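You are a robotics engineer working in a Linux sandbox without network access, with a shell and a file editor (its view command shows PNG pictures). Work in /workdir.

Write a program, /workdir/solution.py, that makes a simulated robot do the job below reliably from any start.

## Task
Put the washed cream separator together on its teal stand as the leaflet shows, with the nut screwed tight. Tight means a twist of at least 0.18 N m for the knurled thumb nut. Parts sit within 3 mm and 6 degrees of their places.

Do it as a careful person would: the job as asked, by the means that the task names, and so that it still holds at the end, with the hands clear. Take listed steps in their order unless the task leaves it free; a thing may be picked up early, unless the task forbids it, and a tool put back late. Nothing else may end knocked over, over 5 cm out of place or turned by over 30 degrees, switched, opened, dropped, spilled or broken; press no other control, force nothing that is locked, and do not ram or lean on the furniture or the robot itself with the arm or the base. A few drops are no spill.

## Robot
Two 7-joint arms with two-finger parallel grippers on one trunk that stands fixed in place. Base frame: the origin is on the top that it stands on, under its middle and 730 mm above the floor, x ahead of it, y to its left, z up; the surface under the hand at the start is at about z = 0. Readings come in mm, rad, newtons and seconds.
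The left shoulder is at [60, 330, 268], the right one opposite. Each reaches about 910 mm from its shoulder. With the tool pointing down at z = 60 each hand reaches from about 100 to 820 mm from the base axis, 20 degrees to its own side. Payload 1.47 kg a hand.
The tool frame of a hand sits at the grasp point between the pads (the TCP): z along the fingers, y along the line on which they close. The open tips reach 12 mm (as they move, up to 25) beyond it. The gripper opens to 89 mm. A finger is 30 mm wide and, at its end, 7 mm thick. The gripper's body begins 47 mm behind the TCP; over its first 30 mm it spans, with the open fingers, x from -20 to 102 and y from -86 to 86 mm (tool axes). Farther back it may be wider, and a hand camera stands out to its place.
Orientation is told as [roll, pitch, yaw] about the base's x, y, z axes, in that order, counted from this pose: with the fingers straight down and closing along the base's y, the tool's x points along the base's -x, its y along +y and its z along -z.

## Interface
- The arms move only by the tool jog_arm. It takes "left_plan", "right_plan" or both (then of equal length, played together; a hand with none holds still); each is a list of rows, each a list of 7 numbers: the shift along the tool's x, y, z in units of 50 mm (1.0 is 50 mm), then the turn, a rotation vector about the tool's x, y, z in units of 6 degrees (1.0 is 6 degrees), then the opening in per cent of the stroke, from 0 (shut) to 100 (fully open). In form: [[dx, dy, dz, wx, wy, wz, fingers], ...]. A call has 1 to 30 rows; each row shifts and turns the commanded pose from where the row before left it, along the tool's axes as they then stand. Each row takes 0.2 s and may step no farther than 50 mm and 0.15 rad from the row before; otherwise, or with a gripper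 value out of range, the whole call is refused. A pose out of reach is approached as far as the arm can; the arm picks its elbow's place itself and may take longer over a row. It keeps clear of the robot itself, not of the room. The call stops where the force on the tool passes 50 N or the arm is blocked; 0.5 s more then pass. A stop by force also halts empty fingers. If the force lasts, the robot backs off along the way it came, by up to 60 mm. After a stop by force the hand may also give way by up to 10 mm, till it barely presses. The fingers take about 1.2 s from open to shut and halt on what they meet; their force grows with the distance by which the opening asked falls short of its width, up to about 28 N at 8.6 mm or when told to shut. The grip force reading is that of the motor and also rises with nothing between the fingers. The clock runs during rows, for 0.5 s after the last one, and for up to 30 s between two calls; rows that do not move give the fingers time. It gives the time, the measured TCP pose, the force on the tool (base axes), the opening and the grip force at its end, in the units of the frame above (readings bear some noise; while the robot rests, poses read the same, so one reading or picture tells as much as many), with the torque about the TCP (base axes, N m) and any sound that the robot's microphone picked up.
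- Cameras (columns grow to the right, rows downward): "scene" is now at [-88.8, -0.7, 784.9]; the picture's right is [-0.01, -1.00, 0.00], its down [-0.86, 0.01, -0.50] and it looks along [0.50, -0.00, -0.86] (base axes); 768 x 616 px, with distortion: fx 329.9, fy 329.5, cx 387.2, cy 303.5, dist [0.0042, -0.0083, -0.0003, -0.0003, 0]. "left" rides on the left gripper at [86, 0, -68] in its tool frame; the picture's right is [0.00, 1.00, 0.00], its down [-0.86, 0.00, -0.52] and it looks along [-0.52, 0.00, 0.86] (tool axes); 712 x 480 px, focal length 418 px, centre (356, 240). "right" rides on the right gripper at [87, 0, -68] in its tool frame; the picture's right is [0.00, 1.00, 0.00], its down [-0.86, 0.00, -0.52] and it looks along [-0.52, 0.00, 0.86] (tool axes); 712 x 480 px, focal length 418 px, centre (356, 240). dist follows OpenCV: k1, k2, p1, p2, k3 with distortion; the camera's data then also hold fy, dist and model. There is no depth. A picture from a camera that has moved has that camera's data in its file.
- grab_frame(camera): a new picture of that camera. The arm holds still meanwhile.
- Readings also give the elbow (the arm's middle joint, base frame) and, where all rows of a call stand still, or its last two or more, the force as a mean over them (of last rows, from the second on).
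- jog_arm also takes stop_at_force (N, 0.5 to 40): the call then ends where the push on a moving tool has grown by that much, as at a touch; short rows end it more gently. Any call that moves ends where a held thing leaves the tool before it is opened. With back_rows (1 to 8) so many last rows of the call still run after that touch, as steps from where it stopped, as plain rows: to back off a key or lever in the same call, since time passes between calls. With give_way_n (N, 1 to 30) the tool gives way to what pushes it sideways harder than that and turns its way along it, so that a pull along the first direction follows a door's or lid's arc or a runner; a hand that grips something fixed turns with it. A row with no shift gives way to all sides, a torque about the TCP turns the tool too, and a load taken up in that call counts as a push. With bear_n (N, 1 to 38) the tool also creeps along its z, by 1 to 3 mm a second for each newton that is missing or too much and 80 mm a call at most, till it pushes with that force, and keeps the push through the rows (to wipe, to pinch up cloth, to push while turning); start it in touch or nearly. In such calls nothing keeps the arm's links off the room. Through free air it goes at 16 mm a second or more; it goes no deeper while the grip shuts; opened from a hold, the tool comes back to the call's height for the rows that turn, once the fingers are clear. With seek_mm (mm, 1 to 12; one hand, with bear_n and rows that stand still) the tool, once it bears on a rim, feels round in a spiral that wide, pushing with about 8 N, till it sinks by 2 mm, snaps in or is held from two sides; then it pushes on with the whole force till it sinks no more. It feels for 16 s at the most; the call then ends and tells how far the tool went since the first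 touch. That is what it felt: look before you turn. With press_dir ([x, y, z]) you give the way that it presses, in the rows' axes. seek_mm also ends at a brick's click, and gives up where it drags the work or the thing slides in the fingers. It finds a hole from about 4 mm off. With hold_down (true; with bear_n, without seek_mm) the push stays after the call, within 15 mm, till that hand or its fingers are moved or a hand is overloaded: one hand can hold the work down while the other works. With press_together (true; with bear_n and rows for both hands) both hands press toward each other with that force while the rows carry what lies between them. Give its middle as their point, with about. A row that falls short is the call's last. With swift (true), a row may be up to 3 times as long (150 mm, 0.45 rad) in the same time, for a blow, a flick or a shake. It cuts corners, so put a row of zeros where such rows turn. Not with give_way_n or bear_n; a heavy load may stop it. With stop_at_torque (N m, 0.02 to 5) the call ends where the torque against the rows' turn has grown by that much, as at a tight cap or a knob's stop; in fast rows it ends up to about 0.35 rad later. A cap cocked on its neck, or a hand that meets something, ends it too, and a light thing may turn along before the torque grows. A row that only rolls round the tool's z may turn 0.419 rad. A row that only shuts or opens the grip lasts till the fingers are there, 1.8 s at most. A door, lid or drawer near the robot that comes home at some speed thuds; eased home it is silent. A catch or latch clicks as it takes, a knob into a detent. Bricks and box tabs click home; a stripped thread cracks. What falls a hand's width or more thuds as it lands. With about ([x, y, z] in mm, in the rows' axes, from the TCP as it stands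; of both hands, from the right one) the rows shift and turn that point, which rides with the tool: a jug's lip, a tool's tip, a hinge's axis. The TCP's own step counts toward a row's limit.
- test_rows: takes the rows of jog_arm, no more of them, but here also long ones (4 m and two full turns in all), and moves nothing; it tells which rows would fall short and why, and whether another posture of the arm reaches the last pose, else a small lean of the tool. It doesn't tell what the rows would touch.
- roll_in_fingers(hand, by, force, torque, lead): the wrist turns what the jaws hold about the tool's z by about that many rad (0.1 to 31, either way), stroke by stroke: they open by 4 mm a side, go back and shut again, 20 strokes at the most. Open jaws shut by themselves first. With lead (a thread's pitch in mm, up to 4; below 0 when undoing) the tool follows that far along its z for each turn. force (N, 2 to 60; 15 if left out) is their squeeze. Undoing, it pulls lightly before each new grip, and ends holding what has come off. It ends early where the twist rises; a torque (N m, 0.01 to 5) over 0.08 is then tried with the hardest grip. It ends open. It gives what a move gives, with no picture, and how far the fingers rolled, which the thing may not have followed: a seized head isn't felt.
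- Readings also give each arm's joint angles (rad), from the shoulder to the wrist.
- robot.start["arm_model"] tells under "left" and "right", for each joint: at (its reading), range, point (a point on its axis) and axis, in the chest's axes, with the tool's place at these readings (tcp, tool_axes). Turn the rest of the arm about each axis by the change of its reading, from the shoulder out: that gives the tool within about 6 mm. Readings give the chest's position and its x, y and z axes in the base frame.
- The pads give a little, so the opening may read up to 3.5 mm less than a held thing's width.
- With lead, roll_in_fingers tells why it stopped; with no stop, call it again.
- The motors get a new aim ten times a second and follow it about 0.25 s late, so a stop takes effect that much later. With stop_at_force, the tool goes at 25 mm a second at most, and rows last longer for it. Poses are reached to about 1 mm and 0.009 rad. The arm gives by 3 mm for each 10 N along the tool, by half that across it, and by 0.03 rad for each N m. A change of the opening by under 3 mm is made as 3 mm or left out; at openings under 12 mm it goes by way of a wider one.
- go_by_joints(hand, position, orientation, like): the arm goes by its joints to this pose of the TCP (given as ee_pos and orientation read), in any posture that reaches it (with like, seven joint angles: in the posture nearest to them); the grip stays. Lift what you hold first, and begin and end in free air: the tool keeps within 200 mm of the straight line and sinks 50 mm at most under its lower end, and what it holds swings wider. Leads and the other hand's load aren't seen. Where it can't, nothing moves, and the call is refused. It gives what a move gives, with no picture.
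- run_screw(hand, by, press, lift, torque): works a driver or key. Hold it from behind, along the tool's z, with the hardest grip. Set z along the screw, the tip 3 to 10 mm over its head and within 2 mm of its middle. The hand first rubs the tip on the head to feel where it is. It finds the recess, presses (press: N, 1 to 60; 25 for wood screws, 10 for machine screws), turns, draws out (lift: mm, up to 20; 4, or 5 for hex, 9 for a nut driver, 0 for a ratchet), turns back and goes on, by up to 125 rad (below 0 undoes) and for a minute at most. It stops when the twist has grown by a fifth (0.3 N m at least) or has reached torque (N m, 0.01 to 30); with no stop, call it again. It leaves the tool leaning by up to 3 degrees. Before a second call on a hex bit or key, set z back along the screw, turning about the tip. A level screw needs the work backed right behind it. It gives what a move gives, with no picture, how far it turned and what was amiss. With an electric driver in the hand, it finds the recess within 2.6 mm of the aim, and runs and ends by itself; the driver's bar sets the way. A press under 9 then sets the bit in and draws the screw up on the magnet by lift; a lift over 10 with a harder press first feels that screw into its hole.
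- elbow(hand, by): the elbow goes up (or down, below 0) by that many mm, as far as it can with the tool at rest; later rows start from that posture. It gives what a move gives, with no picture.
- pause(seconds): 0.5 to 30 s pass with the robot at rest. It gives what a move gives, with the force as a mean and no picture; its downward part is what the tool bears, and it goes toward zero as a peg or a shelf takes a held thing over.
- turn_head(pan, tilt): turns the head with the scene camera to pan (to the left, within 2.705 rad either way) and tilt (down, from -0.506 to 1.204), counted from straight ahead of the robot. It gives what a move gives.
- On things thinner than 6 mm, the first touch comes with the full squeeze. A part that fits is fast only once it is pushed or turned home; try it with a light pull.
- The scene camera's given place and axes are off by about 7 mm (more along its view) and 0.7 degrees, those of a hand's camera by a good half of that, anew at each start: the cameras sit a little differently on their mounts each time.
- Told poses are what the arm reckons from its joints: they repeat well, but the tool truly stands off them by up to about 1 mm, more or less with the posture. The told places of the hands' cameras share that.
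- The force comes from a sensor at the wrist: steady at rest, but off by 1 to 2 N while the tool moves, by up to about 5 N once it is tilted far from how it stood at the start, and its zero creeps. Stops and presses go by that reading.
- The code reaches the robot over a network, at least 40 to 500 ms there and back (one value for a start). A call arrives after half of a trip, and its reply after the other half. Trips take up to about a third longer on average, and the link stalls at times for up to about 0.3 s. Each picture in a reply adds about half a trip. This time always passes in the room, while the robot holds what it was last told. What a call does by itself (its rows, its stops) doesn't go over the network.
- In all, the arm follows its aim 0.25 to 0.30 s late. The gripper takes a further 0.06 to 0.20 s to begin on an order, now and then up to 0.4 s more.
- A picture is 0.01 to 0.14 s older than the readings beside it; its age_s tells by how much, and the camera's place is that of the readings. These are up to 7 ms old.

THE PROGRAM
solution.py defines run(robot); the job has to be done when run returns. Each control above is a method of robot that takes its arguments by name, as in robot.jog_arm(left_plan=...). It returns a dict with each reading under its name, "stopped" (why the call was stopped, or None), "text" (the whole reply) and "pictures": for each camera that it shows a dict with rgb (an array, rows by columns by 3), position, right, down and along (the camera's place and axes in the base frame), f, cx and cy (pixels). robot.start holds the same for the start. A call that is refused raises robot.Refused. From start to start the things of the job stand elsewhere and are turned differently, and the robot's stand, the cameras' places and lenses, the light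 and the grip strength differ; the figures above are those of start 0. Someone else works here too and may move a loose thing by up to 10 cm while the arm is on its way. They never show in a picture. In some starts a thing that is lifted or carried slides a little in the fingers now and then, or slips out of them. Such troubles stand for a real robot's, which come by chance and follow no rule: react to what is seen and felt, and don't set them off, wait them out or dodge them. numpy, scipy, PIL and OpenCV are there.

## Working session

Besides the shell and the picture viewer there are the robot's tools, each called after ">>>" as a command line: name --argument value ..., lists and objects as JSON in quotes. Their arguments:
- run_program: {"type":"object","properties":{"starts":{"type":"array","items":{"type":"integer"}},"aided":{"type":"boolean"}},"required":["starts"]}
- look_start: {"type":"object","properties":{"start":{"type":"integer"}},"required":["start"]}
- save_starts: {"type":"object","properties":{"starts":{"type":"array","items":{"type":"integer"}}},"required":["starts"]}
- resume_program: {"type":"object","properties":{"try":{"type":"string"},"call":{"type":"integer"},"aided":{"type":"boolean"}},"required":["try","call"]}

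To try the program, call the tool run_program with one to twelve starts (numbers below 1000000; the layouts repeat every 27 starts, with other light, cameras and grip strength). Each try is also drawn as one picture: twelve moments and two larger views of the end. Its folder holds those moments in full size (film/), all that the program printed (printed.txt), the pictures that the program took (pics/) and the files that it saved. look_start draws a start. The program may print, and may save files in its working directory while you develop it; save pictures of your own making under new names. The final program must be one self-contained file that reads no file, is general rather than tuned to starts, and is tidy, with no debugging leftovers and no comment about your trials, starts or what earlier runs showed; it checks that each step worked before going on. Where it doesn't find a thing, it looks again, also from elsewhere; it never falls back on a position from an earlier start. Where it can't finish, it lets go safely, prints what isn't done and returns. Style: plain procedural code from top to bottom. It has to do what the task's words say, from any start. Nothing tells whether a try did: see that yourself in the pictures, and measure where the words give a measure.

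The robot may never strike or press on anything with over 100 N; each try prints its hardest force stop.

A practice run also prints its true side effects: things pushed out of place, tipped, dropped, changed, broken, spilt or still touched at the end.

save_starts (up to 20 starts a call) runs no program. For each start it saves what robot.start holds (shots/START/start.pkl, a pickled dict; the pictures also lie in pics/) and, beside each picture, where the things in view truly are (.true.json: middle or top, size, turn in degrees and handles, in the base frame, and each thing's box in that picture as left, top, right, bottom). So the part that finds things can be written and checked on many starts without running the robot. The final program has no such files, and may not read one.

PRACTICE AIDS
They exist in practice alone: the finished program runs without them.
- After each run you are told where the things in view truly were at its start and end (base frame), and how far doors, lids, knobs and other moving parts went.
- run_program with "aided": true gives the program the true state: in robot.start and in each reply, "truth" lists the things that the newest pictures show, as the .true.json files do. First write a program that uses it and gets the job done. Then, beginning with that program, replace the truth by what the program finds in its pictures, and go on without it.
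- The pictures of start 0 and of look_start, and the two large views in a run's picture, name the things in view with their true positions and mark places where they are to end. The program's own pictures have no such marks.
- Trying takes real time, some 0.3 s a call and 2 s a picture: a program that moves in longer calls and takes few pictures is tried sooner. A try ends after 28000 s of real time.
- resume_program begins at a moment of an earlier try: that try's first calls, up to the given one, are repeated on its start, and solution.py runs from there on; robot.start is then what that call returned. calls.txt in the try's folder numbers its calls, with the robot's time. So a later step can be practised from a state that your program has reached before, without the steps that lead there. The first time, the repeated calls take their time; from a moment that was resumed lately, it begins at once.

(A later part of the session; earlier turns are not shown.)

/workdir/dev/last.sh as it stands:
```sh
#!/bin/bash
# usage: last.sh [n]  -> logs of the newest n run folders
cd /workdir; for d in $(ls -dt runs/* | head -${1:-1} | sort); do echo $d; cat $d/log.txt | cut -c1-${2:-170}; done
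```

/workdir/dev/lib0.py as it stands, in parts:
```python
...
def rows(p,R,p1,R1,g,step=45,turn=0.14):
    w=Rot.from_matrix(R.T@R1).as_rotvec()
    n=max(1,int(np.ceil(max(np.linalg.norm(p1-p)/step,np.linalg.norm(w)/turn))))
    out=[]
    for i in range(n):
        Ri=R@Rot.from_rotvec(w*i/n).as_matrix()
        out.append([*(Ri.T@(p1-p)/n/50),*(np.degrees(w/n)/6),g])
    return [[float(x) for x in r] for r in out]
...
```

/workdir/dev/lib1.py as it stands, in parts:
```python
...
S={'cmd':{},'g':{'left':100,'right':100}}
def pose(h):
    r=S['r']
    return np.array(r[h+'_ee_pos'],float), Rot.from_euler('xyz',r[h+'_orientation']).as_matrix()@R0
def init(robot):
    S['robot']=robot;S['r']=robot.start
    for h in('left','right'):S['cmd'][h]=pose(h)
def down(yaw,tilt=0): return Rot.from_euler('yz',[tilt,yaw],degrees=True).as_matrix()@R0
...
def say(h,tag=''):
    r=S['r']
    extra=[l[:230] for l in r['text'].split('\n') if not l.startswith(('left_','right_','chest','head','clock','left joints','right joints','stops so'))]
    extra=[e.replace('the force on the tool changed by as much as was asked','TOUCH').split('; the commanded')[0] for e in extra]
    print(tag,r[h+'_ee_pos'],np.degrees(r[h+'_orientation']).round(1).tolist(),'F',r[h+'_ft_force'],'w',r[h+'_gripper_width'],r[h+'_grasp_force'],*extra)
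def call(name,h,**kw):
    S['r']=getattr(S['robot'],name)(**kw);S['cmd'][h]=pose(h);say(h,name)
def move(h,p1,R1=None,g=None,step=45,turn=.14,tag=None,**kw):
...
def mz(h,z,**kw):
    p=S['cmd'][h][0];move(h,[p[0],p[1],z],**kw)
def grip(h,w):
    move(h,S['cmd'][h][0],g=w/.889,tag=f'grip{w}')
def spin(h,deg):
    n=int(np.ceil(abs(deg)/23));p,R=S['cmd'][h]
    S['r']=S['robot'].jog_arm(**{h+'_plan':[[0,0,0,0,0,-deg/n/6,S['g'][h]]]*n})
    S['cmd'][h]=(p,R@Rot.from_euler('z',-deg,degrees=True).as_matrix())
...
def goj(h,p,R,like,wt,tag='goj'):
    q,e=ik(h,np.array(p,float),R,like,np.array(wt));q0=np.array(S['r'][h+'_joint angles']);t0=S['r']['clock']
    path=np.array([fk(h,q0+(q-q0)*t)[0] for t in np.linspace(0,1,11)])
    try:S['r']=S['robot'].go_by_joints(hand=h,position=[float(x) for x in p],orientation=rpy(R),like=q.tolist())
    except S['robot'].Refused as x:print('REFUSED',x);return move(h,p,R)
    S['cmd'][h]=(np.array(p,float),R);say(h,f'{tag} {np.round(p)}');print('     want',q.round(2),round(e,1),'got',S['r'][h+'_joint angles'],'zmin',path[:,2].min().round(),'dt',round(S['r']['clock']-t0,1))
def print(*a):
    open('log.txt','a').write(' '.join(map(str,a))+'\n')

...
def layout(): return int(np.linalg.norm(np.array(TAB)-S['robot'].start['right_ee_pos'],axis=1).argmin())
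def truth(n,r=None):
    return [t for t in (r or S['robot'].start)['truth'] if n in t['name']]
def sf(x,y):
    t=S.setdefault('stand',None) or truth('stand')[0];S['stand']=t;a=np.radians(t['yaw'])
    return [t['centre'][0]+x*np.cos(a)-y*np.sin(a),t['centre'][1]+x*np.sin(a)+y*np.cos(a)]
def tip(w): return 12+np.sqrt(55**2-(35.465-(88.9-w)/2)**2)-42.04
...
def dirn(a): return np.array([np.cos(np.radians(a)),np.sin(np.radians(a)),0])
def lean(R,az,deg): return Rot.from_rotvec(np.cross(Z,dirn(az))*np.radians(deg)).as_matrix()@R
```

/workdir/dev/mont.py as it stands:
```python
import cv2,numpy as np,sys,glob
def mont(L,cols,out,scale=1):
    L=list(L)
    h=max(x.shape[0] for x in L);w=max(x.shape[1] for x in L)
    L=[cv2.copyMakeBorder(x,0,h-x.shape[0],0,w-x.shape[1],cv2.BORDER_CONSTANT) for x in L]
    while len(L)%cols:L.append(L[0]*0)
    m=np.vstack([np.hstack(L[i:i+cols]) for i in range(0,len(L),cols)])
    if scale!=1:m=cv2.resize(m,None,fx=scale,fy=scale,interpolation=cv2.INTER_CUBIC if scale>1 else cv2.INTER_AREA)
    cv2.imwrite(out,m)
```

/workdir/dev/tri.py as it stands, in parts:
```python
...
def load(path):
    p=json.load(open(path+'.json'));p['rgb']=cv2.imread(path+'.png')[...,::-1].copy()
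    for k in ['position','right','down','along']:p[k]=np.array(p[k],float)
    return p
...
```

```bash
cd /workdir && cat > dev/e.py <<'E'
def run(robot):
    init(robot);h='right';k=layout()
    xy=sf(-150,-150);yaw=S['stand']['yaw'];e=dirn(yaw);ey=dirn(yaw+90)
    def ring():
        t=truth('seal',robot.grab_frame(camera=h))[0];return np.array(t['centre']),t['tilt']
    move('left',[480,250,300],down(20))
    goj(h,xy+[200],down(yaw),[.5,.5,0,1.6,0,1,1],[.01,.01,1,.01,.01,.01,.01])
    grip(h,68);mz(h,70);c=ring()[0]*[1,1,0];move(h,c+60*Z)
    for w,st in [(58,1),(58,10),(57.5,3),(57.5,10),(57,1),(57,3),(57,20),(56,2),(58,3),(57.5,1),(57.5,3),(55,2)]:
        mz(h,35,step=5,stop_at_force=4);move(h,S['cmd'][h][0],g=w/.889);f0=S['r'][h+'_grasp_force']
        mz(h,55,step=st);mz(h,56,step=st);S['r']=robot.pause(seconds=3);r,t=ring()
        print('TEST',w,st,'f0',f0,'now',S['r'][h+'_gripper_width'],S['r'][h+'_grasp_force'],'ring-tcp',(r-pose(h)[0]).round(1),t)
        if r[2]>30:mz(h,pose(h)[0][2]-(r[2]-30),step=2,stop_at_force=3)
        move(h,S['cmd'][h][0],g=68/.889);r,t=ring()
        if 5<t<175:break
        move(h,c+56*Z)
E
cat dev/lib1.py dev/e.py > solution.py
```

```text
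(no output)
```

>>> run_program --starts '[0]' --aided true

```text
start 0: the program ran to its end; ended at 184 s after 116 calls; force stops 0; side effects: none; picture: runs/020_start0/film.png
truly, at the start (base frame, mm): separator stand middle [419.0, -65.0, 96.0], turned 137.0 degrees; rubber bowl seal middle [631.0, -57.0, 28.0], turned 137.0 degrees; milk distributor middle [695.0, -117.0, 35.0], turned 137.0 degrees; cone disc middle [760.0, -177.0, 36.0], turned 137.0 degrees; cone disc middle [824.0, -237.0, 36.0], turned 137.0 degrees; cone disc middle [559.0, -134.0, 36.0], turned 137.0 degrees; cone disc middle [624.0, -194.0, 36.0], turned 137.0 degrees; cone disc middle [688.0, -254.0, 36.0], turned 137.0 degrees; cone disc middle [488.0, -211.0, 36.0], turned 137.0 degrees; cone disc middle [552.0, -271.0, 36.0], turned 137.0 degrees; cone disc middle [617.0, -331.0, 36.0], turned 137.0 degrees; brass parting disc middle [681.0, -391.0, 44.0], turned 137.0 degrees; bowl hood middle [753.0, -314.0, 45.0], turned 137.0 degrees; skim milk pan middle [246.0, 21.0, 41.0], turned -43.0 degrees; cream pan middle [358.0, 122.0, 30.0], turned -23.0 degrees; float chamber middle [236.0, 311.0, 32.0], turned 137.0 degrees
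truly, at the end (base frame, mm): separator stand middle [419.0, -65.0, 96.0], turned 137.0 degrees; rubber bowl seal middle [630.0, -56.0, 28.0], turned 137.0 degrees; milk distributor middle [695.0, -117.0, 35.0], turned 137.0 degrees; cone disc middle [760.0, -177.0, 36.0], turned 137.0 degrees; cone disc middle [824.0, -237.0, 36.0], turned 137.0 degrees; cone disc middle [559.0, -134.0, 36.0], turned 137.0 degrees; cone disc middle [624.0, -194.0, 36.0], turned 137.0 degrees; cone disc middle [688.0, -254.0, 36.0], turned 137.0 degrees; cone disc middle [488.0, -211.0, 36.0], turned 137.0 degrees; cone disc middle [552.0, -271.0, 36.0], turned 137.0 degrees; cone disc middle [617.0, -331.0, 36.0], turned 137.0 degrees; brass parting disc middle [681.0, -391.0, 44.0], turned 137.0 degrees; bowl hood middle [753.0, -314.0, 45.0], turned 137.0 degrees; skim milk pan middle [246.0, 21.0, 41.0], turned -43.0 degrees; cream pan middle [358.0, 122.0, 30.0], turned -23.0 degrees; float chamber middle [236.0, 311.0, 32.0], turned 137.0 degrees
```

```bash
cd /workdir && dev/last.sh 1
```

```text
runs/020_start0
goj [631. -58. 200.] [631.3, -57.4, 200.3] [0.0, 0.0, 136.9] F [0.1, 0.0, 0.0] w 88.8 0.2
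     want [ 0.45  0.59 -0.    1.3   0.    1.25  1.2 ] 0.0 got [0.459, 0.593, -0.019, 1.299, 0.012, 1.25, 1.19] zmin 200.0 dt 5.2
grip68 [631.2, -57.4, 200.4] [-0.1, 0.0, 137.0] F [0.1, 0.0, 0.2] w 68.0 0.0
TEST 58 1 f0 1.8 now 58.0 0.1 ring-tcp [  0.9   0.  -27.7] 0
TEST 58 10 f0 1.5 now 58.4 0.8 ring-tcp [  0.1  -0.5 -13.3] 1
TEST 57.5 3 f0 2.6 now 58.0 0.1 ring-tcp [ -0.1   0.1 -14. ] 1
TEST 57.5 10 f0 3.0 now 57.6 0.0 ring-tcp [  0.1   0.3 -28.5] 0
to [631. -57.  55.] [631.4, -57.0, 47.7] [0.0, 0.0, 137.0] F [0.1, -0.3, 0.1] w 57.6 2.6 stopped in row 13 (right hand): the held thing left the tool
TEST 57 1 f0 5.0 now 56.4 0.0 ring-tcp [ -0.3   0.3 -27.9] 0
to [631. -57.  55.] [631.0, -57.2, 45.0] [-0.1, 0.0, 137.0] F [0.0, -0.4, 0.1] w 56.8 0.6 stopped in row 4 (right hand): the held thing left the tool
TEST 57 3 f0 4.4 now 56.4 0.0 ring-tcp [  0.1  -0.5 -27.8] 0
to [631. -57.  56.] [631.0, -56.9, 55.6] [0.0, 0.0, 137.0] F [0.2, -0.2, 0.0] w 56.4 0.0 stopped in row 1 (right hand): the held thing left the tool
TEST 57 20 f0 4.9 now 56.4 0.1 ring-tcp [  0.1  -0.1 -27.5] 0
to [631. -57.  55.] [631.2, -56.9, 44.2] [0.0, 0.0, 137.0] F [0.0, -0.3, 0.0] w 57.6 3.2 stopped in row 5 (right hand): the held thing left the tool
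to [631.2 -56.9  56. ] [631.1, -57.2, 51.4] [0.0, 0.0, 137.0] F [0.5, -0.4, 0.3] w 56.4 0.5 stopped in row 4 (right hand): the held thing left the tool
TEST 56 2 f0 6.7 now 55.6 0.1 ring-tcp [ -0.3   0.2 -23.5] 0
TEST 58 3 f0 2.2 now 57.6 0.0 ring-tcp [ -0.8   0.1 -28.2] 0
TEST 57.5 1 f0 2.2 now 57.6 0.0 ring-tcp [ -0.6   0.5 -28.4] 0
TEST 57.5 3 f0 2.5 now 57.6 0.0 ring-tcp [ -0.9   0.6 -28.3] 0
to [631. -57.  55.] [631.0, -56.6, 54.0] [0.0, 0.0, 137.0] F [0.1, -0.4, -0.2] w 54.3 0.0 stopped in row 10 (right hand): the held thing left the tool
TEST 55 2 f0 9.6 now 54.3 0.1 ring-tcp [ -1.    0.8 -27.7] 0
```

```bash
cd /workdir && cat >> dev/lib1.py <<'E'
def path(h,P,**kw):
    p,R=S['cmd'][h];rows=[]
    for q in P:rows.append([*map(float,R.T@(q-p)/50),0,0,0,S['g'][h]]);p=q
    r=S['r']=S['robot'].jog_arm(**{h+'_plan':rows},**kw);S['cmd'][h]=pose(h) if r['stopped'] else (p,R)
    if r['stopped']:say(h,'path')
E
cat > dev/e.py <<'E'
def run(robot):
    init(robot);h='right';k=layout()
    xy=sf(-150,-150);yaw=S['stand']['yaw'];e=dirn(yaw);ey=dirn(yaw+90)
    def ring():
        t=truth('seal',robot.grab_frame(camera=h))[0];print('   ring',t['centre'],t['tilt'],'rel',(t['centre']-pose(h)[0]).round(1));return np.array(t['centre']),t['tilt']
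    move('left',[480,250,300],down(20))
    goj(h,xy+[200],down(yaw),[.5,.5,0,1.6,0,1,1],[.01,.01,1,.01,.01,.01,.01])
    grip(h,68);mz(h,70);c=ring()[0]*[1,1,0]
    for i in range(4):
        r,t=ring()
        if r[2]<16:break
        r=r*[1,1,0];move(h,r+60*Z);mz(h,35,step=5,stop_at_force=4);grip(h,57.7);g=c+72*e
        path(h,[r+47*Z,(r+g)/2+50*Z,g+48*Z,g+35*Z]);ring();grip(h,68);mz(h,70)
    for mode,w in [('wall',0),('wall',6),('in',32),('in',50),('wall',0),('in',32)]:
        print('TEST',mode,w)
        r=ring()[0]*[1,1,0]
        if mode=='wall':move(h,r+ey*25+Z*60,g=20/.889)
        if mode=='in':move(h,r+Z*60,g=14/.889)
        mz(h,42);mz(h,30,step=1,stop_at_force=2);z=pose(h)[0][2];grip(h,w);mz(h,z+15,step=3,tag='up');ring();call('pause',h,seconds=20)
        if ring()[0][2]>18:mz(h,z+2,step=3,stop_at_force=4)
        grip(h,dict(wall=20,x=70).get(mode,14));mz(h,60)
E
cat dev/lib1.py dev/e.py > solution.py
```

```text
(no output)
```

>>> run_program --starts '[0]' --aided true

```text
start 0: the program ran to its end; ended at 224 s after 83 calls; force stops 0; side effects: none; picture: runs/021_start0/film.png
truly, at the start (base frame, mm): separator stand middle [419.0, -65.0, 96.0], turned 137.0 degrees; rubber bowl seal middle [631.0, -57.0, 28.0], turned 137.0 degrees; milk distributor middle [695.0, -117.0, 35.0], turned 137.0 degrees; cone disc middle [760.0, -177.0, 36.0], turned 137.0 degrees; cone disc middle [824.0, -237.0, 36.0], turned 137.0 degrees; cone disc middle [559.0, -134.0, 36.0], turned 137.0 degrees; cone disc middle [624.0, -194.0, 36.0], turned 137.0 degrees; cone disc middle [688.0, -254.0, 36.0], turned 137.0 degrees; cone disc middle [488.0, -211.0, 36.0], turned 137.0 degrees; cone disc middle [552.0, -271.0,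 36.0], turned 137.0 degrees; cone disc middle [617.0, -331.0, 36.0], turned 137.0 degrees; brass parting disc middle [681.0, -391.0, 44.0], turned 137.0 degrees; bowl hood middle [753.0, -314.0, 45.0], turned 137.0 degrees; skim milk pan middle [246.0, 21.0, 41.0], turned -43.0 degrees; cream pan middle [358.0, 122.0, 30.0], turned -23.0 degrees; float chamber middle [236.0, 311.0, 32.0], turned 137.0 degrees
truly, at the end (base frame, mm): separator stand middle [419.0, -65.0, 96.0], turned 137.0 degrees; rubber bowl seal middle [581.0, -7.0, 14.0], turned 136.0 degrees; milk distributor middle [695.0, -117.0, 35.0], turned 137.0 degrees; cone disc middle [760.0, -177.0, 36.0], turned 137.0 degrees; cone disc middle [559.0, -134.0, 36.0], turned 137.0 degrees; cone disc middle [624.0, -194.0, 36.0], turned 137.0 degrees; cone disc middle [688.0, -254.0, 36.0], turned 137.0 degrees; cone disc middle [488.0, -211.0, 36.0], turned 137.0 degrees; cone disc middle [552.0, -271.0, 36.0], turned 137.0 degrees; cone disc middle [617.0, -331.0, 36.0], turned 137.0 degrees; brass parting disc middle [681.0, -391.0, 44.0], turned 137.0 degrees; bowl hood middle [753.0, -314.0, 45.0], turned 137.0 degrees; skim milk pan middle [246.0, 21.0, 41.0], turned -43.0 degrees; cream pan middle [358.0, 122.0, 30.0], turned -23.0 degrees; float chamber middle [236.0, 311.0, 32.0], turned 137.0 degrees; milk float middle [480.0, 111.0, 20.0], turned 137.0 degrees
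```

```bash
cd /workdir && dev/last.sh 1
```

```text
runs/021_start0
goj [631. -58. 200.] [631.7, -57.6, 200.3] [-0.1, 0.0, 136.8] F [-0.1, -0.1, 0.3] w 88.8 0.2
     want [ 0.45  0.59 -0.    1.3   0.    1.25  1.2 ] 0.0 got [0.457, 0.595, -0.017, 1.297, 0.01, 1.25, 1.192] zmin 200.0 dt 5.2
grip68 [630.7, -57.8, 199.8] [0.0, 0.0, 136.9] F [0.0, 0.0, 0.2] w 68.0 0.1
   ring [631.0, -57.0, 28.0] 0 rel [  0.    0.6 -42.8]
   ring [631.0, -57.0, 28.0] 0 rel [  0.    0.6 -42.8]
grip57.7 [630.9, -57.2, 35.1] [-0.1, 0.0, 136.9] F [-0.1, -0.2, 0.4] w 58.8 1.8
   ring [578.0, -8.0, 21.0] 0 rel [ -1.1  -0.7 -15.2]
grip68 [577.9, -8.1, 35.1] [-0.1, 0.0, 136.9] F [0.2, 0.0, 0.1] w 68.0 0.1
   ring [578.0, -8.0, 14.0] 0 rel [ -0.3   0.3 -56.2]
TEST wall 0
   ring [578.0, -8.0, 14.0] 0 rel [ -0.3   0.3 -56.2]
to [561.  -26.3  30. ] [560.8, -26.1, 37.5] [0.1, 0.0, 136.9] F [-0.4, -0.5, 0.7] w 20.0 0.0 stopped in row 7 (right hand): TOUCH
grip0 [560.9, -26.1, 37.4] [0.1, 0.0, 136.9] F [0.0, -0.1, 0.1] w 8.8 28.1
up [560.8, -26.0, 52.2] [0.1, 0.0, 136.9] F [-0.1, -0.1, -0.2] w 8.8 27.8
   ring [578.0, -8.0, 28.0] 0 rel [ 17.2  18.  -24.2]
pause [560.8, -26.0, 52.0] [0.1, 0.0, 136.9] F [0.0, -0.2, -0.2] w 8.8 28.2
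   ring [578.0, -8.0, 28.0] 0 rel [ 17.2  18.  -24. ]
grip20 [561.0, -26.1, 40.0] [0.1, 0.0, 136.8] F [0.1, -0.1, 0.3] w 19.6 0.1
TEST wall 6
   ring [578.0, -8.0, 14.0] 0 rel [ 17.1  18.7 -46.7]
to [561.  -26.3  30. ] [560.9, -26.6, 37.4] [0.1, 0.0, 136.8] F [-0.4, -0.3, 0.8] w 19.6 0.0 stopped in row 7 (right hand): TOUCH
grip6 [560.9, -26.5, 37.3] [0.1, 0.0, 136.8] F [-0.1, -0.2, 0.2] w 8.8 8.2
up [561.2, -26.6, 52.8] [0.0, 0.0, 136.8] F [-0.1, -0.2, -0.2] w 8.8 8.0
   ring [578.0, -8.0, 29.0] 0 rel [ 16.8  18.6 -23.8]
pause [560.9, -26.6, 52.5] [0.1, 0.0, 136.8] F [-0.1, -0.2, -0.1] w 8.8 8.0
   ring [578.0, -8.0, 29.0] 0 rel [ 17.1  18.6 -23.5]
grip20 [561.0, -26.4, 39.3] [0.1, 0.0, 136.8] F [0.2, -0.3, 0.4] w 20.4 0.0
TEST in 32
   ring [578.0, -8.0, 14.0] 0 rel [ 16.9  19.  -46.4]
to [578.  -8.  30.] [577.9, -8.1, 37.3] [0.1, 0.0, 136.8] F [-0.2, -0.6, 0.8] w 14.4 0.1 stopped in row 8 (right hand): TOUCH
grip32 [578.8, -7.4, 39.1] [0.0, 0.0, 136.8] F [-0.2, -0.2, 2.9] w 32.0 0.0
up [578.0, -7.3, 53.3] [0.1, 0.0, 136.8] F [0.0, -0.4, 0.1] w 32.4 0.0
   ring [579.0, -8.0, 14.0] 0 rel [  1.   -0.7 -39.3]
pause [577.9, -7.4, 52.8] [0.1, 0.0, 136.8] F [0.0, -0.4, 0.0] w 32.4 0.1
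   ring [579.0, -8.0, 14.0] 0 rel [  1.1  -0.6 -38.8]
grip14 [577.9, -7.4, 52.8] [0.1, 0.0, 136.8] F [0.1, -0.5, 0.0] w 14.4 0.1
TEST in 50
   ring [579.0, -8.0, 14.0] 0 rel [  1.3  -0.3 -45.5]
to [579.  -8.  30.] [579.5, -8.3, 37.3] [0.1, 0.0, 136.8] F [-0.2, -0.5, 0.6] w 14.0 0.0 stopped in row 7 (right hand): TOUCH
grip50 [579.1, -8.2, 38.1] [0.0, 0.0, 136.9] F [-0.6, -0.2, 1.8] w 50.4 0.1
up [579.2, -8.8, 52.3] [0.1, 0.0, 136.8] F [0.0, -0.4, -0.2] w 50.4 0.1
   ring [580.0, -7.0, 14.0] 0 rel [  0.8   1.8 -38.3]
pause [579.1, -8.8, 52.0] [0.1, 0.0, 136.8] F [0.1, -0.5, -0.1] w 50.4 0.1
   ring [580.0, -7.0, 14.0] 0 rel [  0.9   1.8 -38. ]
grip14 [579.2, -8.8, 52.0] [0.1, 0.0, 136.8] F [-0.1, -0.6, -0.2] w 14.4 0.1
TEST wall 0
   ring [580.0, -7.0, 14.0] 0 rel [  1.1   1.8 -46.2]
to [563.  -25.3  30. ] [563.2, -25.1, 37.3] [0.1, 0.0, 136.8] F [-0.3, -0.7, 0.6] w 20.0 0.0 stopped in row 8 (right hand): TOUCH
grip0 [563.2, -25.1, 37.2] [0.1, 0.0, 136.8] F [-0.1, -0.4, 0.0] w 8.8 27.7
up [563.4, -25.0, 52.5] [0.1, 0.0, 136.8] F [0.1, -0.5, 0.0] w 8.8 28.6
   ring [580.0, -7.0, 29.0] 0 rel [ 16.6  18.  -23.5]
pause [563.4, -25.0, 52.2] [0.1, 0.0, 136.8] F [0.1, -0.5, -0.1] w 8.8 27.8
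   ring [580.0, -7.0, 28.0] 0 rel [ 16.6  18.  -24.2]
grip20 [563.2, -25.0, 39.1] [0.1, 0.0, 136.8] F [0.0, -0.3, 0.2] w 19.6 0.0
TEST in 32
   ring [580.0, -7.0, 14.0] 0 rel [ 17.1  18.  -45.7]
to [580.  -7.  30.] [579.8, -7.1, 37.3] [0.1, 0.0, 136.8] F [-0.2, -0.7, 0.8] w 13.7 0.1 stopped in row 7 (right hand): TOUCH
grip32 [580.7, -6.4, 39.5] [0.0, 0.1, 136.8] F [-0.2, -0.5, 3.1] w 31.2 0.0
up [579.6, -7.1, 52.7] [0.1, 0.0, 136.8] F [-0.1, -0.5, -0.1] w 31.6 0.2
   ring [581.0, -7.0, 14.0] 0 rel [  1.4   0.1 -38.7]
pause [579.4, -7.0, 52.6] [0.1, 0.0, 136.8] F [0.0, -0.6, 0.0] w 31.6 0.0
   ring [581.0, -7.0, 14.0] 0 rel [  1.6   0.  -38.6]
grip14 [579.4, -7.0, 52.6] [0.1, 0.0, 136.8] F [0.1, -0.5, 0.0] w 13.7 0.2
```

```bash
cd /workdir && sed -n 10,16p runs/021_start0/calls.txt; cat > dev/e.py <<'E'
def run(robot):
    init(robot);h='right';S['g'][h]=68/.889
    yaw=137;e=dirn(yaw);ey=dirn(yaw+90);c=np.array([578,-8,0.])
    def ring():
        t=truth('seal',robot.grab_frame(camera=h))[0];return np.array(t['centre']),t['tilt']
    for mode,b in [('flat',0)]*4+[('roll',20)]*3+[('pitch',25)]*3:
        r=ring()[0]*[1,1,0]
        move(h,r+ey*25+Z*55,down(yaw),g=20/.889);mz(h,42);mz(h,37.4,step=2);move(h,S['cmd'][h][0],g=5/.889);mz(h,75,step=10)
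        if mode=='flat':R=down(yaw);cen=c+Z*44
        if mode=='roll':R=lean(down(yaw),yaw+90,b);cen=c+ey*27.4*(1-np.cos(np.radians(b)))+Z*(19+27.4*np.sin(np.radians(b)))
        if mode=='pitch':R=lean(down(yaw),yaw+180,b);cen=c-e*27.4*(1-np.cos(np.radians(b)))+Z*(15.5+27.4*np.sin(np.radians(b)))
        move(h,cen+R[:,1]*25-R[:,2]*24,R,step=10);a=ring();move(h,S['cmd'][h][0],g=16/.889);mz(h,80);b=ring()
        print(mode,a[0]-c,a[1],'->',b[0]-c,b[1])
    s=np.array([419,-65,0.]);mz(h,230);move(h,s+ey*25+Z*230,down(yaw))
    for az,b in [(90,0),(90,10),(90,20),(90,30),(0,25),(180,25),(0,35),(180,35)]:
        R=lean(down(yaw),yaw+az,b);p=s+dirn(yaw+az)*27.4*(1-np.cos(np.radians(b)))+R[:,1]*25-R[:,2]*24
        move(h,p+Z*165,R);move(h,p+Z*100,step=4,stop_at_force=3);print(az,b,'ring centre z',(pose(h)[0]-p)[2].round(1));move(h,p+Z*165)
E
cat dev/lib1.py dev/e.py > solution.py
```

```text
10 18.9 s jog_arm
11 19.2 s grab_frame
12 20.7 s jog_arm
13 21.9 s jog_arm
14 22.2 s grab_frame
15 22.7 s grab_frame
16 24.3 s jog_arm
```

>>> resume_program --try "021_start0" --call 14 --aided true

```text
start 0: the program ran to its end; ended at 185 s after 136 calls; force stops 0; side effects: sp stand is still touched; picture: runs/022_start0/film.png
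truly, at the start (base frame, mm): separator stand middle [419.0, -65.0, 96.0], turned 137.0 degrees; rubber bowl seal middle [631.0, -57.0, 28.0], turned 137.0 degrees; milk distributor middle [695.0, -117.0, 35.0], turned 137.0 degrees; cone disc middle [760.0, -177.0, 36.0], turned 137.0 degrees; cone disc middle [824.0, -237.0, 36.0], turned 137.0 degrees; cone disc middle [559.0, -134.0, 36.0], turned 137.0 degrees; cone disc middle [624.0, -194.0, 36.0], turned 137.0 degrees; cone disc middle [688.0, -254.0, 36.0], turned 137.0 degrees; cone disc middle [488.0, -211.0, 36.0], turned 137.0 degrees; cone disc middle [552.0, -271.0, 36.0], turned 137.0 degrees; cone disc middle [617.0, -331.0, 36.0], turned 137.0 degrees; brass parting disc middle [681.0, -391.0, 44.0], turned 137.0 degrees; bowl hood middle [753.0, -314.0, 45.0], turned 137.0 degrees; skim milk pan middle [246.0, 21.0, 41.0], turned -43.0 degrees; cream pan middle [358.0, 122.0, 30.0], turned -23.0 degrees; float chamber middle [236.0, 311.0, 32.0], turned 137.0 degrees
truly, at the end (base frame, mm): separator stand middle [429.0, -74.0, 102.0], turned 137.0 degrees; rubber bowl seal middle [575.0, -8.0, 14.0], turned 135.0 degrees; milk distributor middle [695.0, -117.0, 35.0], turned 137.0 degrees; cone disc middle [760.0, -177.0, 36.0], turned 137.0 degrees; cone disc middle [559.0, -134.0, 36.0], turned 137.0 degrees; cone disc middle [624.0, -194.0, 36.0], turned 137.0 degrees; cone disc middle [688.0, -254.0, 36.0], turned 137.0 degrees; cone disc middle [488.0, -211.0, 36.0], turned 137.0 degrees; cone disc middle [552.0, -271.0, 36.0], turned 137.0 degrees; cone disc middle [617.0, -331.0, 36.0], turned 137.0 degrees; brass parting disc middle [681.0, -391.0, 44.0], turned 137.0 degrees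; bowl hood middle [753.0, -314.0, 45.0], turned 137.0 degrees; skim milk pan middle [246.0, 21.0, 41.0], turned -43.0 degrees; cream pan middle [358.0, 122.0, 30.0], turned -23.0 degrees; float chamber middle [236.0, 311.0, 32.0], turned 137.0 degrees; milk float middle [480.0, 111.0, 20.0], turned 137.0 degrees
```

```bash
cd /workdir && dev/last.sh 1
```

```text
runs/022_start0
flat [ 0. -1. 44.] 0 -> [-1. -2. 14.] 0
flat [ 0.  0. 44.] 0 -> [-1. -1. 14.] 0
flat [ 0.  0. 44.] 0 -> [-1. -1. 14.] 0
flat [ 0.  0. 44.] 0 -> [-1. -1. 14.] 0
roll [-1. -2. 29.] 20 -> [ 1.  0. 14.] 0
roll [-2. -2. 29.] 20 -> [-1.  0. 14.] 0
to [560.  -26.3  37.4] [560.1, -25.9, 39.7] [0.1, 0.0, 137.2] F [0.0, -0.2, 3.1] w 2.0 0.0
roll [-2.  0. 14.] 0 -> [-2.  0. 14.] 0
to [559.  -26.3  55. ] [559.2, -27.8, 55.4] [-0.1, 0.2, 137.1] F [0.1, -0.6, 0.0] w 20.0 0.2
to [559.  -26.3  37.4] [559.5, -26.4, 39.9] [-0.1, 0.1, 137.1] F [0.0, -0.6, 2.9] w 2.9 0.8
pitch [-2.  0. 14.] 0 -> [-2.  0. 14.] 0
to [559.  -26.3  37.4] [559.2, -26.1, 39.7] [0.0, 0.0, 137.1] F [-0.2, -0.7, 3.1] w 3.2 0.8
to [570.2 -35.   48.8] [569.8, -33.7, 51.0] [-0.1, -24.9, 137.3] F [1.0, 0.0, 0.5] w 4.8 0.0
pitch [-3.  0. 14.] 0 -> [-3.  0. 14.] 0
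to [558.  -26.3  42. ] [558.4, -26.7, 43.7] [-0.2, -0.1, 136.9] F [0.1, -0.3, 0.1] w 20.0 0.0
to [558.  -26.3  37.4] [557.5, -25.8, 39.5] [-0.2, 0.1, 137.0] F [0.2, 1.3, 2.4] w 0.0 0.1
to [570.2 -35.   48.8] [569.7, -33.5, 50.6] [0.0, -24.9, 137.1] F [0.8, 0.2, 0.4] w 4.0 0.2
pitch [-3.  0. 14.] 0 -> [-3.  0. 14.] 0
to [402.  -83.3 189. ] [404.0, -81.9, 196.5] [-0.6, 0.2, 137.4] F [-0.1, -0.2, 10.5] w 16.0 0.0
to [402.  -83.3 124. ] [403.6, -82.9, 196.4] [-0.5, 0.3, 137.4] F [0.3, -1.4, 1.8] w 16.0 0.0 stopped in row 2 (right hand): TOUCH
90 0 ring centre z 172.4
to [402.  -83.3 189. ] [403.7, -82.5, 196.2] [-1.0, 0.1, 137.4] F [-2.6, -2.1, 13.2] w 15.6 0.1
to [399.1 -86.4 184.3] [401.3, -84.6, 192.7] [-11.0, 0.4, 137.3] F [-2.5, 0.4, 13.3] w 16.4 0.2
to [399.1 -86.4 119.3] [401.1, -84.5, 192.6] [-11.1, 0.4, 137.3] F [-0.7, -0.8, 0.8] w 16.0 0.1 stopped in row 2 (right hand): TOUCH
90 10 ring centre z 173.3
to [399.1 -86.4 184.3] [402.8, -82.8, 192.6] [-12.0, 0.5, 137.3] F [-3.6, -1.5, 12.3] w 16.0 0.1
to [396.3 -89.4 179. ] [400.1, -86.2, 188.3] [-22.0, 0.6, 137.5] F [-5.3, -3.5, 14.5] w 16.0 0.0
to [396.3 -89.4 114. ] [399.6, -86.6, 188.3] [-21.6, 0.6, 137.4] F [0.2, -0.3, 0.1] w 16.0 0.1 stopped in row 2 (right hand): TOUCH
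90 20 ring centre z 174.3
to [396.3 -89.4 179. ] [399.4, -87.0, 187.8] [-22.2, 0.4, 137.6] F [-6.0, -3.6, 13.8] w 16.0 0.1
to [393.5 -92.3 173.3] [398.1, -88.9, 182.6] [-32.3, 0.8, 137.5] F [-2.6, -1.2, 12.9] w 16.8 2.5
to [393.5 -92.3 108.3] [397.1, -89.3, 182.5] [-31.9, 0.8, 137.6] F [0.3, -0.4, 0.1] w 16.0 0.1 stopped in row 2 (right hand): TOUCH
90 30 ring centre z 174.2
to [393.5 -92.3 173.3] [395.7, -90.8, 173.3] [-31.0, 0.3, 137.2] F [0.6, -0.5, 0.0] w 16.0 0.0
to [392.7 -74.6 186.8] [394.8, -74.5, 185.9] [-0.9, 25.5, 136.5] F [-3.4, -2.5, -0.6] w 16.0 0.0
to [392.7 -74.6 121.8] [394.4, -74.4, 185.4] [-0.9, 25.6, 136.3] F [-3.7, -2.3, -0.1] w 16.0 0.0 stopped in row 2 (right hand): TOUCH
0 25 ring centre z 163.6
to [392.7 -74.6 186.8] [394.8, -74.1, 186.3] [-1.0, 25.3, 136.6] F [-3.3, -2.7, -0.5] w 16.0 0.0
to [411.2 -92.  186.8] [413.1, -91.1, 187.7] [-1.0, -24.5, 137.8] F [-1.0, -2.4, 0.2] w 16.0 0.0
to [411.2 -92.  121.8] [413.1, -91.6, 187.3] [-1.1, -24.6, 137.7] F [-0.3, -2.7, 0.0] w 16.0 0.1 stopped in row 2 (right hand): TOUCH
180 25 ring centre z 165.5
to [411.2 -92.  186.8] [413.1, -91.6, 187.3] [-1.1, -24.6, 137.7] F [-0.2, -2.7, -0.1] w 16.0 0.0
to [388.3 -70.5 184.7] [390.6, -70.0, 184.3] [-1.1, 35.2, 136.7] F [-3.1, -2.7, -0.5] w 16.0 0.0
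to [388.3 -70.5 119.7] [389.6, -68.5, 185.0] [-1.2, 35.2, 136.9] F [-4.0, -0.8, -0.2] w 16.0 0.0 stopped in row 2 (right hand): TOUCH
0 35 ring centre z 165.3
to [388.3 -70.5 184.7] [389.5, -68.5, 185.0] [-1.2, 35.2, 136.9] F [-4.1, -0.8, -0.2] w 16.0 0.0
to [415.6 -96.1 184.7] [417.2, -91.9, 190.5] [-2.2, -34.4, 139.0] F [-6.3, 0.7, 11.2] w 15.2 0.1
to [415.6 -96.1 119.7] [415.6, -91.3, 191.5] [-2.1, -34.5, 139.2] F [-3.0, 1.7, 1.9] w 15.6 0.1 stopped in row 2 (right hand): TOUCH
180 35 ring centre z 171.8
to [415.6 -96.1 184.7] [417.2, -91.7, 190.5] [-2.0, -34.4, 139.3] F [-7.3, 0.7, 15.4] w 15.2 0.0
```

```bash
cd /workdir/dev && ls ../runs/022_start0/film; python -c "
import glob,cv2
from mont import mont
F=sorted(glob.glob('../runs/022_start0/film/*'))
print(cv2.imread(F[0]).shape)
mont([cv2.imread(F[i]) for i in [5,7,8,9,10,11]],3,'a.png',.7)
"
```

```text
00_0s.png
01_21s.png
02_33s.png
03_50s.png
04_62s.png
05_80s.png
06_92s.png
07_110s.png
08_123s.png
09_146s.png
10_162s.png
11_185s.png
(400, 640, 3)
```

View /workdir/dev/a.png

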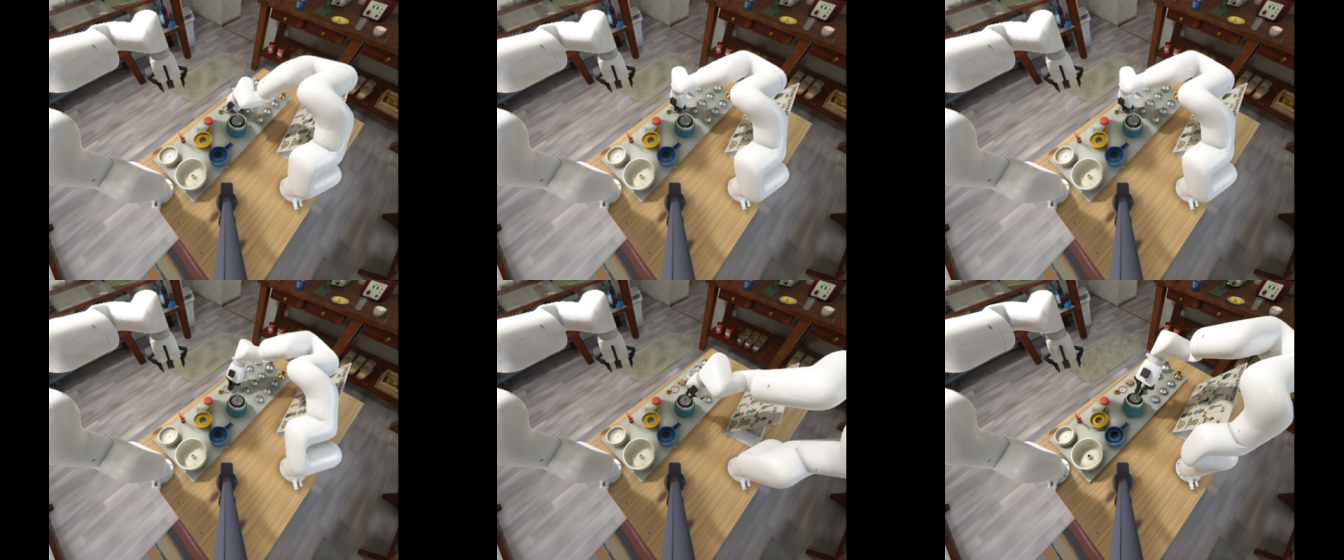

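```bash
cd /workdir
cat > dev/e.py <<'E'
def run(robot):
    init(robot);h='right';S['g'][h]=68/.889;S['model']=MODEL
    yaw=137;e=dirn(yaw);ey=dirn(yaw+90);s=np.array([418.9,-65.1,0.])
    S['stand']=dict(centre=s,yaw=136.95)
    W=[.01,.01,1,.01,.01,.01,.01];L=[.5,.5,0,1.6,0,1,0]
    def see(n):
        T=truth(n,robot.grab_frame(camera=h));T.sort(key=lambda t:np.linalg.norm(pose(h)[0]-t['centre']))
        if T:t=T[0];print('   =',n,t['centre'],t['tilt'],t['foot_top_z'],t['yaw']);return np.array(t['centre'])
    r=see('seal')*[1,1,0]
    spin(h,90);move(h,r+e*25+Z*55,down(yaw+90),g=20/.889);mz(h,42);mz(h,30,step=1,stop_at_force=2);mz(h,pose(h)[0][2]-.7);grip(h,0);mz(h,70,step=10);mz(h,240)
    b=28;R=lean(down(yaw+90),yaw,b);p=s+e*27.4*(1-np.cos(np.radians(b)))-R[:,1]*25-R[:,2]*24
    move(h,p+Z*210,R);see('seal');move(h,p+Z*110,step=4,stop_at_force=2);see('seal');print(S['r']['right_joint angles'])
    mz(h,pose(h)[0][2]+1.5);grip(h,15);see('seal');move(h,S['cmd'][h][0]-R[:,2]*30,step=10);see('seal');mz(h,240)
    def carry(n,xy,zg,w0,zrel,w1):
        c=np.array(sf(*xy)+[0]);d=np.linalg.norm(c[:2]-[60,-330]);t=float(np.clip((d-660)/4.4,0,36));R=down(182,t)
        o=-R[:,2]*(tip(w1)-8)
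        goj(h,c+o+Z*(130),R,L,W);grip(h,w0);mz(h,zg+o[2]+25);mz(h,zg+o[2],step=5,stop_at_force=4);grip(h,0);mz(h,zg+o[2]+25,step=8);mz(h,zg+o[2]+70)
        hz=zg+178
        move(h,s+o+Z*hz+(c-s)/np.linalg.norm(c-s)*90);move(h,s+o+Z*hz);see(n);mz(h,zrel+o[2],step=5,stop_at_force=4,tag='down');see(n)
        grip(h,w1+8);mz(h,250);see(n)
    carry('distr',(-238,-150),46,40,46+91,19)
    for k,xy in enumerate([(-326,-150),(-414,-150),(-150,-45),(-238,-45),(-326,-45),(-150,60),(-238,60),(-326,60)]):
        carry('cone disc',xy,30,66,max(121,112+3*k),52)
    carry('brass',(-414,60),54,44,54+102,26)
    carry('hood',(-414,-45),73,52,73+90,34)
    c=np.array([532.4,35.4,0]);goj(h,c+Z*220,down(200),L,W);grip(h,46);mz(h,60);mz(h,40,step=5,stop_at_force=4);grip(h,0);mz(h,230);move(h,s+Z*230);see('nut');mz(h,190,step=3,stop_at_force=3);see('nut')
E
python - <<'E'
import pickle
m=pickle.load(open('/workdir/shots/0/start.pkl','rb'))['arm_model']
open('/workdir/dev/lib1.py','a').write(f"MODEL={m}\n")
print(m['left']['range'],m['right']['range'])
E
cat dev/lib1.py dev/e.py > solution.py
```

```text
[[-3.05433, 3.05433], [-2.02458, 2.05949], [-3.05433, 3.05433], [-0.05236, 3.15905], [-3.05433, 3.05433], [-1.65806, 3.10669], [-3.05433, 3.05433]] [[-3.05433, 3.05433], [-2.02458, 2.05949], [-3.05433, 3.05433], [-0.05236, 3.15905], [-3.05433, 3.05433], [-1.65806, 3.10669], [-3.05433, 3.05433]]
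```

>>> resume_program --try "021_start0" --call 14 --aided true

```text
start 0: the program ran to its end; ended at 335 s after 194 calls; force stops 0; side effects: sp stand is still touched; picture: runs/023_start0/film.png
truly, at the start (base frame, mm): separator stand middle [419.0, -65.0, 96.0], turned 137.0 degrees; rubber bowl seal middle [631.0, -57.0, 28.0], turned 137.0 degrees; milk distributor middle [695.0, -117.0, 35.0], turned 137.0 degrees; cone disc middle [760.0, -177.0, 36.0], turned 137.0 degrees; cone disc middle [824.0, -237.0, 36.0], turned 137.0 degrees; cone disc middle [559.0, -134.0, 36.0], turned 137.0 degrees; cone disc middle [624.0, -194.0, 36.0], turned 137.0 degrees; cone disc middle [688.0, -254.0, 36.0], turned 137.0 degrees; cone disc middle [488.0, -211.0, 36.0], turned 137.0 degrees; cone disc middle [552.0, -271.0, 36.0], turned 137.0 degrees; cone disc middle [617.0, -331.0, 36.0], turned 137.0 degrees; brass parting disc middle [681.0, -391.0, 44.0], turned 137.0 degrees; bowl hood middle [753.0, -314.0, 45.0], turned 137.0 degrees; skim milk pan middle [246.0, 21.0, 41.0], turned -43.0 degrees; cream pan middle [358.0, 122.0, 30.0], turned -23.0 degrees; float chamber middle [236.0, 311.0, 32.0], turned 137.0 degrees
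truly, at the end (base frame, mm): separator stand middle [419.0, -65.0, 96.0], turned 137.0 degrees; rubber bowl seal middle [578.0, -8.0, 14.0], turned 137.0 degrees; bowl hood middle [419.0, -65.0, 133.0], turned 138.0 degrees; skim milk pan middle [246.0, 21.0, 41.0], turned -43.0 degrees; cream pan middle [358.0, 122.0, 30.0], turned -23.0 degrees; float chamber middle [236.0, 311.0, 32.0], turned 137.0 degrees; milk float middle [480.0, 111.0, 20.0], turned 137.0 degrees; milk tank middle [124.0, 169.0, 53.0], turned 137.0 degrees; tank stopper middle [326.0, 239.0, 58.0], turned -133.0 degrees; knurled thumb nut middle [548.0, 37.0, 18.0], turned 137.0 degrees; separator board middle [450.0, -32.0, 24.0], turned 137.0 degrees; separator leaflet middle [385.0, -478.0, 133.0], turned 147.0 degrees
```

```bash
cd /workdir && dev/last.sh 1 150 | grep -v -e '^grip[3456]' -e want -e ^goj
```

```text
runs/023_start0
   = seal [578.0, -8.0, 14.0] 0 [12.0, 15.0] 137.0
to [559.7   9.   42. ] [560.2, 9.3, 49.3] [-0.1, 0.1, -132.7] F [-5.2, -4.4, 12.6] w 20.4 0.1
to [559.7   9.   30. ] [559.7, 9.3, 49.3] [-0.3, 0.2, -132.7] F [0.2, 0.0, 0.9] w 20.0 0.0 stopped in row 3 (right hand): TOUCH
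grip0 [559.7, 8.9, 48.1] [0.1, -0.1, -132.7] F [0.1, -0.1, 0.0] w 0.0 21.1
   = seal [578.0, -8.0, 14.0] 0 [12.0, 15.0] 137.0
to [392.2 -40.2 119.5] [391.6, -40.0, 123.8] [28.1, -0.1, -132.9] F [-1.4, -0.1, 0.8] w 0.0 22.3 stopped in row 25 (right hand): TOUCH
   = seal [578.0, -8.0, 14.0] 0 [12.0, 15.0] 137.0
[0.532, 0.113, 0.398, 2.272, -0.674, 0.946, 0.557]
grip15 [391.6, -39.9, 125.7] [28.1, -0.1, -132.9] F [-0.5, -0.1, 2.7] w 14.8 0.0
   = seal [578.0, -8.0, 14.0] 0 [12.0, 15.0] 137.0
   = seal [578.0, -8.0, 14.0] 0 [12.0, 15.0] 137.0
grip0 [694.6, -118.2, 63.0] [0.1, 2.2, -178.2] F [-0.4, -0.4, 0.4] w 18.5 27.9
   = distr [419.0, -65.0, 212.0] 0 [189.0, 235.0] 137.0
down [418.6, -64.5, 153.9] [0.1, 2.2, -178.2] F [-0.1, -0.2, 1.0] w 18.5 27.5
   = distr [419.0, -65.0, 126.0] 0 [103.0, 149.0] 137.0
grip27 [418.5, -64.5, 153.8] [0.1, 2.2, -178.2] F [-0.1, -0.2, 0.1] w 27.6 0.0
   = distr [419.0, -65.0, 126.0] 0 [103.0, 149.0] 137.0
grip0 [756.9, -178.1, 43.9] [0.1, 12.8, -178.1] F [-0.2, -0.3, 0.3] w 51.6 27.2
   = cone disc [420.0, -65.0, 214.0] 0 [207.0, 221.0] 136.0
down [416.0, -65.0, 135.2] [0.1, 12.8, -178.1] F [-0.4, -0.3, 0.2] w 51.6 27.5
   = cone disc [419.0, -65.0, 127.0] 0 [120.0, 134.0] 136.0
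   = cone disc [419.0, -65.0, 115.0] 0 [108.0, 122.0] 135.0
grip0 [817.9, -238.5, 43.1] [0.2, 24.8, -178.0] F [-0.6, -0.2, 0.5] w 51.2 27.5
   = cone disc [420.0, -65.0, 215.0] 0 [208.0, 222.0] 136.0
down [413.8, -65.5, 134.3] [0.1, 24.9, -177.9] F [-0.6, -0.3, 0.3] w 51.2 27.3
   = cone disc [420.0, -65.0, 128.0] 0 [120.0, 135.0] 136.0
   = cone disc [420.0, -66.0, 118.0] 0 [111.0, 125.0] 135.0
grip0 [559.1, -134.8, 43.7] [-0.2, -0.1, -177.9] F [0.1, -0.3, 0.3] w 51.2 28.2
   = cone disc [419.0, -65.0, 215.0] 0 [208.0, 222.0] 137.0
down [419.1, -65.2, 136.1] [-0.2, -0.1, -177.9] F [0.1, -0.3, 0.2] w 51.2 28.0
   = cone disc [419.0, -66.0, 128.0] 0 [121.0, 135.0] 137.0
   = cone disc [419.0, -65.0, 121.0] 0 [114.0, 128.0] 135.0
grip0 [623.1, -194.6, 44.3] [-0.1, 0.0, -178.0] F [0.2, -0.5, 0.5] w 51.6 27.2
   = cone disc [419.0, -65.0, 213.0] 0 [206.0, 221.0] 137.0
down [419.2, -64.9, 137.1] [-0.1, 0.0, -178.0] F [-0.2, -0.7, 2.5] w 51.6 27.4
   = cone disc [420.0, -65.0, 129.0] 0 [122.0, 136.0] 137.0
   = cone disc [420.0, -65.0, 124.0] 0 [117.0, 131.0] 136.0
grip0 [688.1, -254.8, 44.4] [-0.1, 0.0, -178.2] F [0.1, -0.5, 0.2] w 51.6 27.5
   = cone disc [419.0, -66.0, 214.0] 0 [207.0, 221.0] 137.0
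down [419.6, -64.9, 140.0] [0.0, 0.0, -178.1] F [-0.1, -0.5, 0.9] w 51.6 27.7 stopped in row 17 (right hand): TOUCH
   = cone disc [420.0, -65.0, 132.0] 0 [125.0, 139.0] 137.0
   = cone disc [420.0, -65.0, 127.0] 0 [120.0, 134.0] 135.0
grip0 [487.2, -211.7, 44.4] [0.0, 0.0, -178.1] F [0.0, -0.4, 0.6] w 51.6 27.7
   = cone disc [419.0, -65.0, 214.0] 0 [207.0, 221.0] 137.0
down [419.0, -64.9, 142.9] [-0.1, 0.0, -178.1] F [0.1, -0.4, 0.6] w 51.6 27.4 stopped in row 17 (right hand): TOUCH
   = cone disc [420.0, -65.0, 135.0] 0 [128.0, 142.0] 137.0
   = cone disc [420.0, -64.0, 129.0] 0 [122.0, 137.0] 135.0
grip0 [552.0, -271.3, 44.1] [-0.1, 0.0, -178.1] F [0.2, -0.4, 0.6] w 51.6 26.7
   = cone disc [419.0, -65.0, 214.0] 0 [207.0, 222.0] 137.0
down [419.6, -64.9, 145.5] [-0.1, 0.0, -178.1] F [-0.1, -0.9, 1.2] w 51.6 26.8 stopped in row 16 (right hand): TOUCH
   = cone disc [420.0, -65.0, 137.0] 0 [130.0, 145.0] 137.0
   = cone disc [420.0, -65.0, 132.0] 0 [125.0, 139.0] 136.0
grip0 [615.9, -331.6, 44.0] [0.0, 0.0, -177.9] F [0.0, -0.6, 0.5] w 51.6 27.4
   = cone disc [419.0, -65.0, 215.0] 0 [208.0, 222.0] 137.0
down [418.9, -64.4, 149.2] [0.1, 0.0, -177.9] F [-0.1, -0.7, 1.0] w 51.6 27.5 stopped in row 15 (right hand): TOUCH
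   = cone disc [420.0, -65.0, 141.0] 0 [134.0, 148.0] 137.0
   = cone disc [420.0, -65.0, 135.0] 0 [128.0, 142.0] 135.0
grip0 [680.8, -391.2, 71.1] [-0.2, -0.1, -178.1] F [0.1, -0.7, 0.4] w 26.0 28.1
to [ 680.5 -391.6  140.8] [679.9, -391.6, 138.4] [-0.2, -0.1, -178.1] F [0.1, -0.6, 0.0] w 26.0 28.3
   = brass [421.0, -65.0, 221.0] 0 [206.0, 236.0] 138.0
down [419.6, -64.8, 173.1] [-0.2, 0.0, -178.1] F [0.2, -0.5, 0.9] w 26.0 27.5 stopped in row 16 (right hand): TOUCH
   = brass [420.0, -65.0, 146.0] 0 [131.0, 160.0] 138.0
   = brass [420.0, -65.0, 146.0] 0 [131.0, 160.0] 138.0
to [ 750.1 -314.9  114.2] [751.2, -314.6, 117.0] [0.0, 7.7, -178.2] F [0.1, -0.3, 1.4] w 52.0 0.5
grip0 [750.4, -314.7, 88.9] [0.0, 7.5, -178.2] F [-0.1, -0.3, 0.6] w 34.1 27.9
to [ 750.1 -314.9  159.2] [749.4, -314.8, 156.7] [0.0, 7.2, -178.2] F [-0.5, -0.7, -2.0] w 34.1 27.7
   = hood [419.0, -66.0, 223.0] 0 [191.0, 256.0] 137.0
down [417.1, -65.2, 180.3] [0.0, 7.5, -178.2] F [-0.2, -0.8, -0.3] w 34.1 27.5
   = hood [419.0, -65.0, 136.0] 0 [104.0, 169.0] 137.0
   = hood [419.0, -65.0, 133.0] 0 [100.0, 165.0] 138.0
to [532.4  35.4  40. ] [531.9, 35.5, 47.3] [0.2, 0.2, -160.2] F [-0.3, -1.1, 1.1] w 46.4 0.1 stopped in row 4 (right hand): TOUCH
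grip0 [531.8, 36.7, 48.5] [-0.1, -0.1, -159.7] F [-0.9, 1.0, 3.0] w 0.0 22.3
to [418.9 -65.1 190. ] [419.2, -64.2, 203.6] [0.0, -0.1, -159.8] F [-0.2, -0.7, 0.9] w 0.0 22.8 stopped in row 11 (right hand): TOUCH
```

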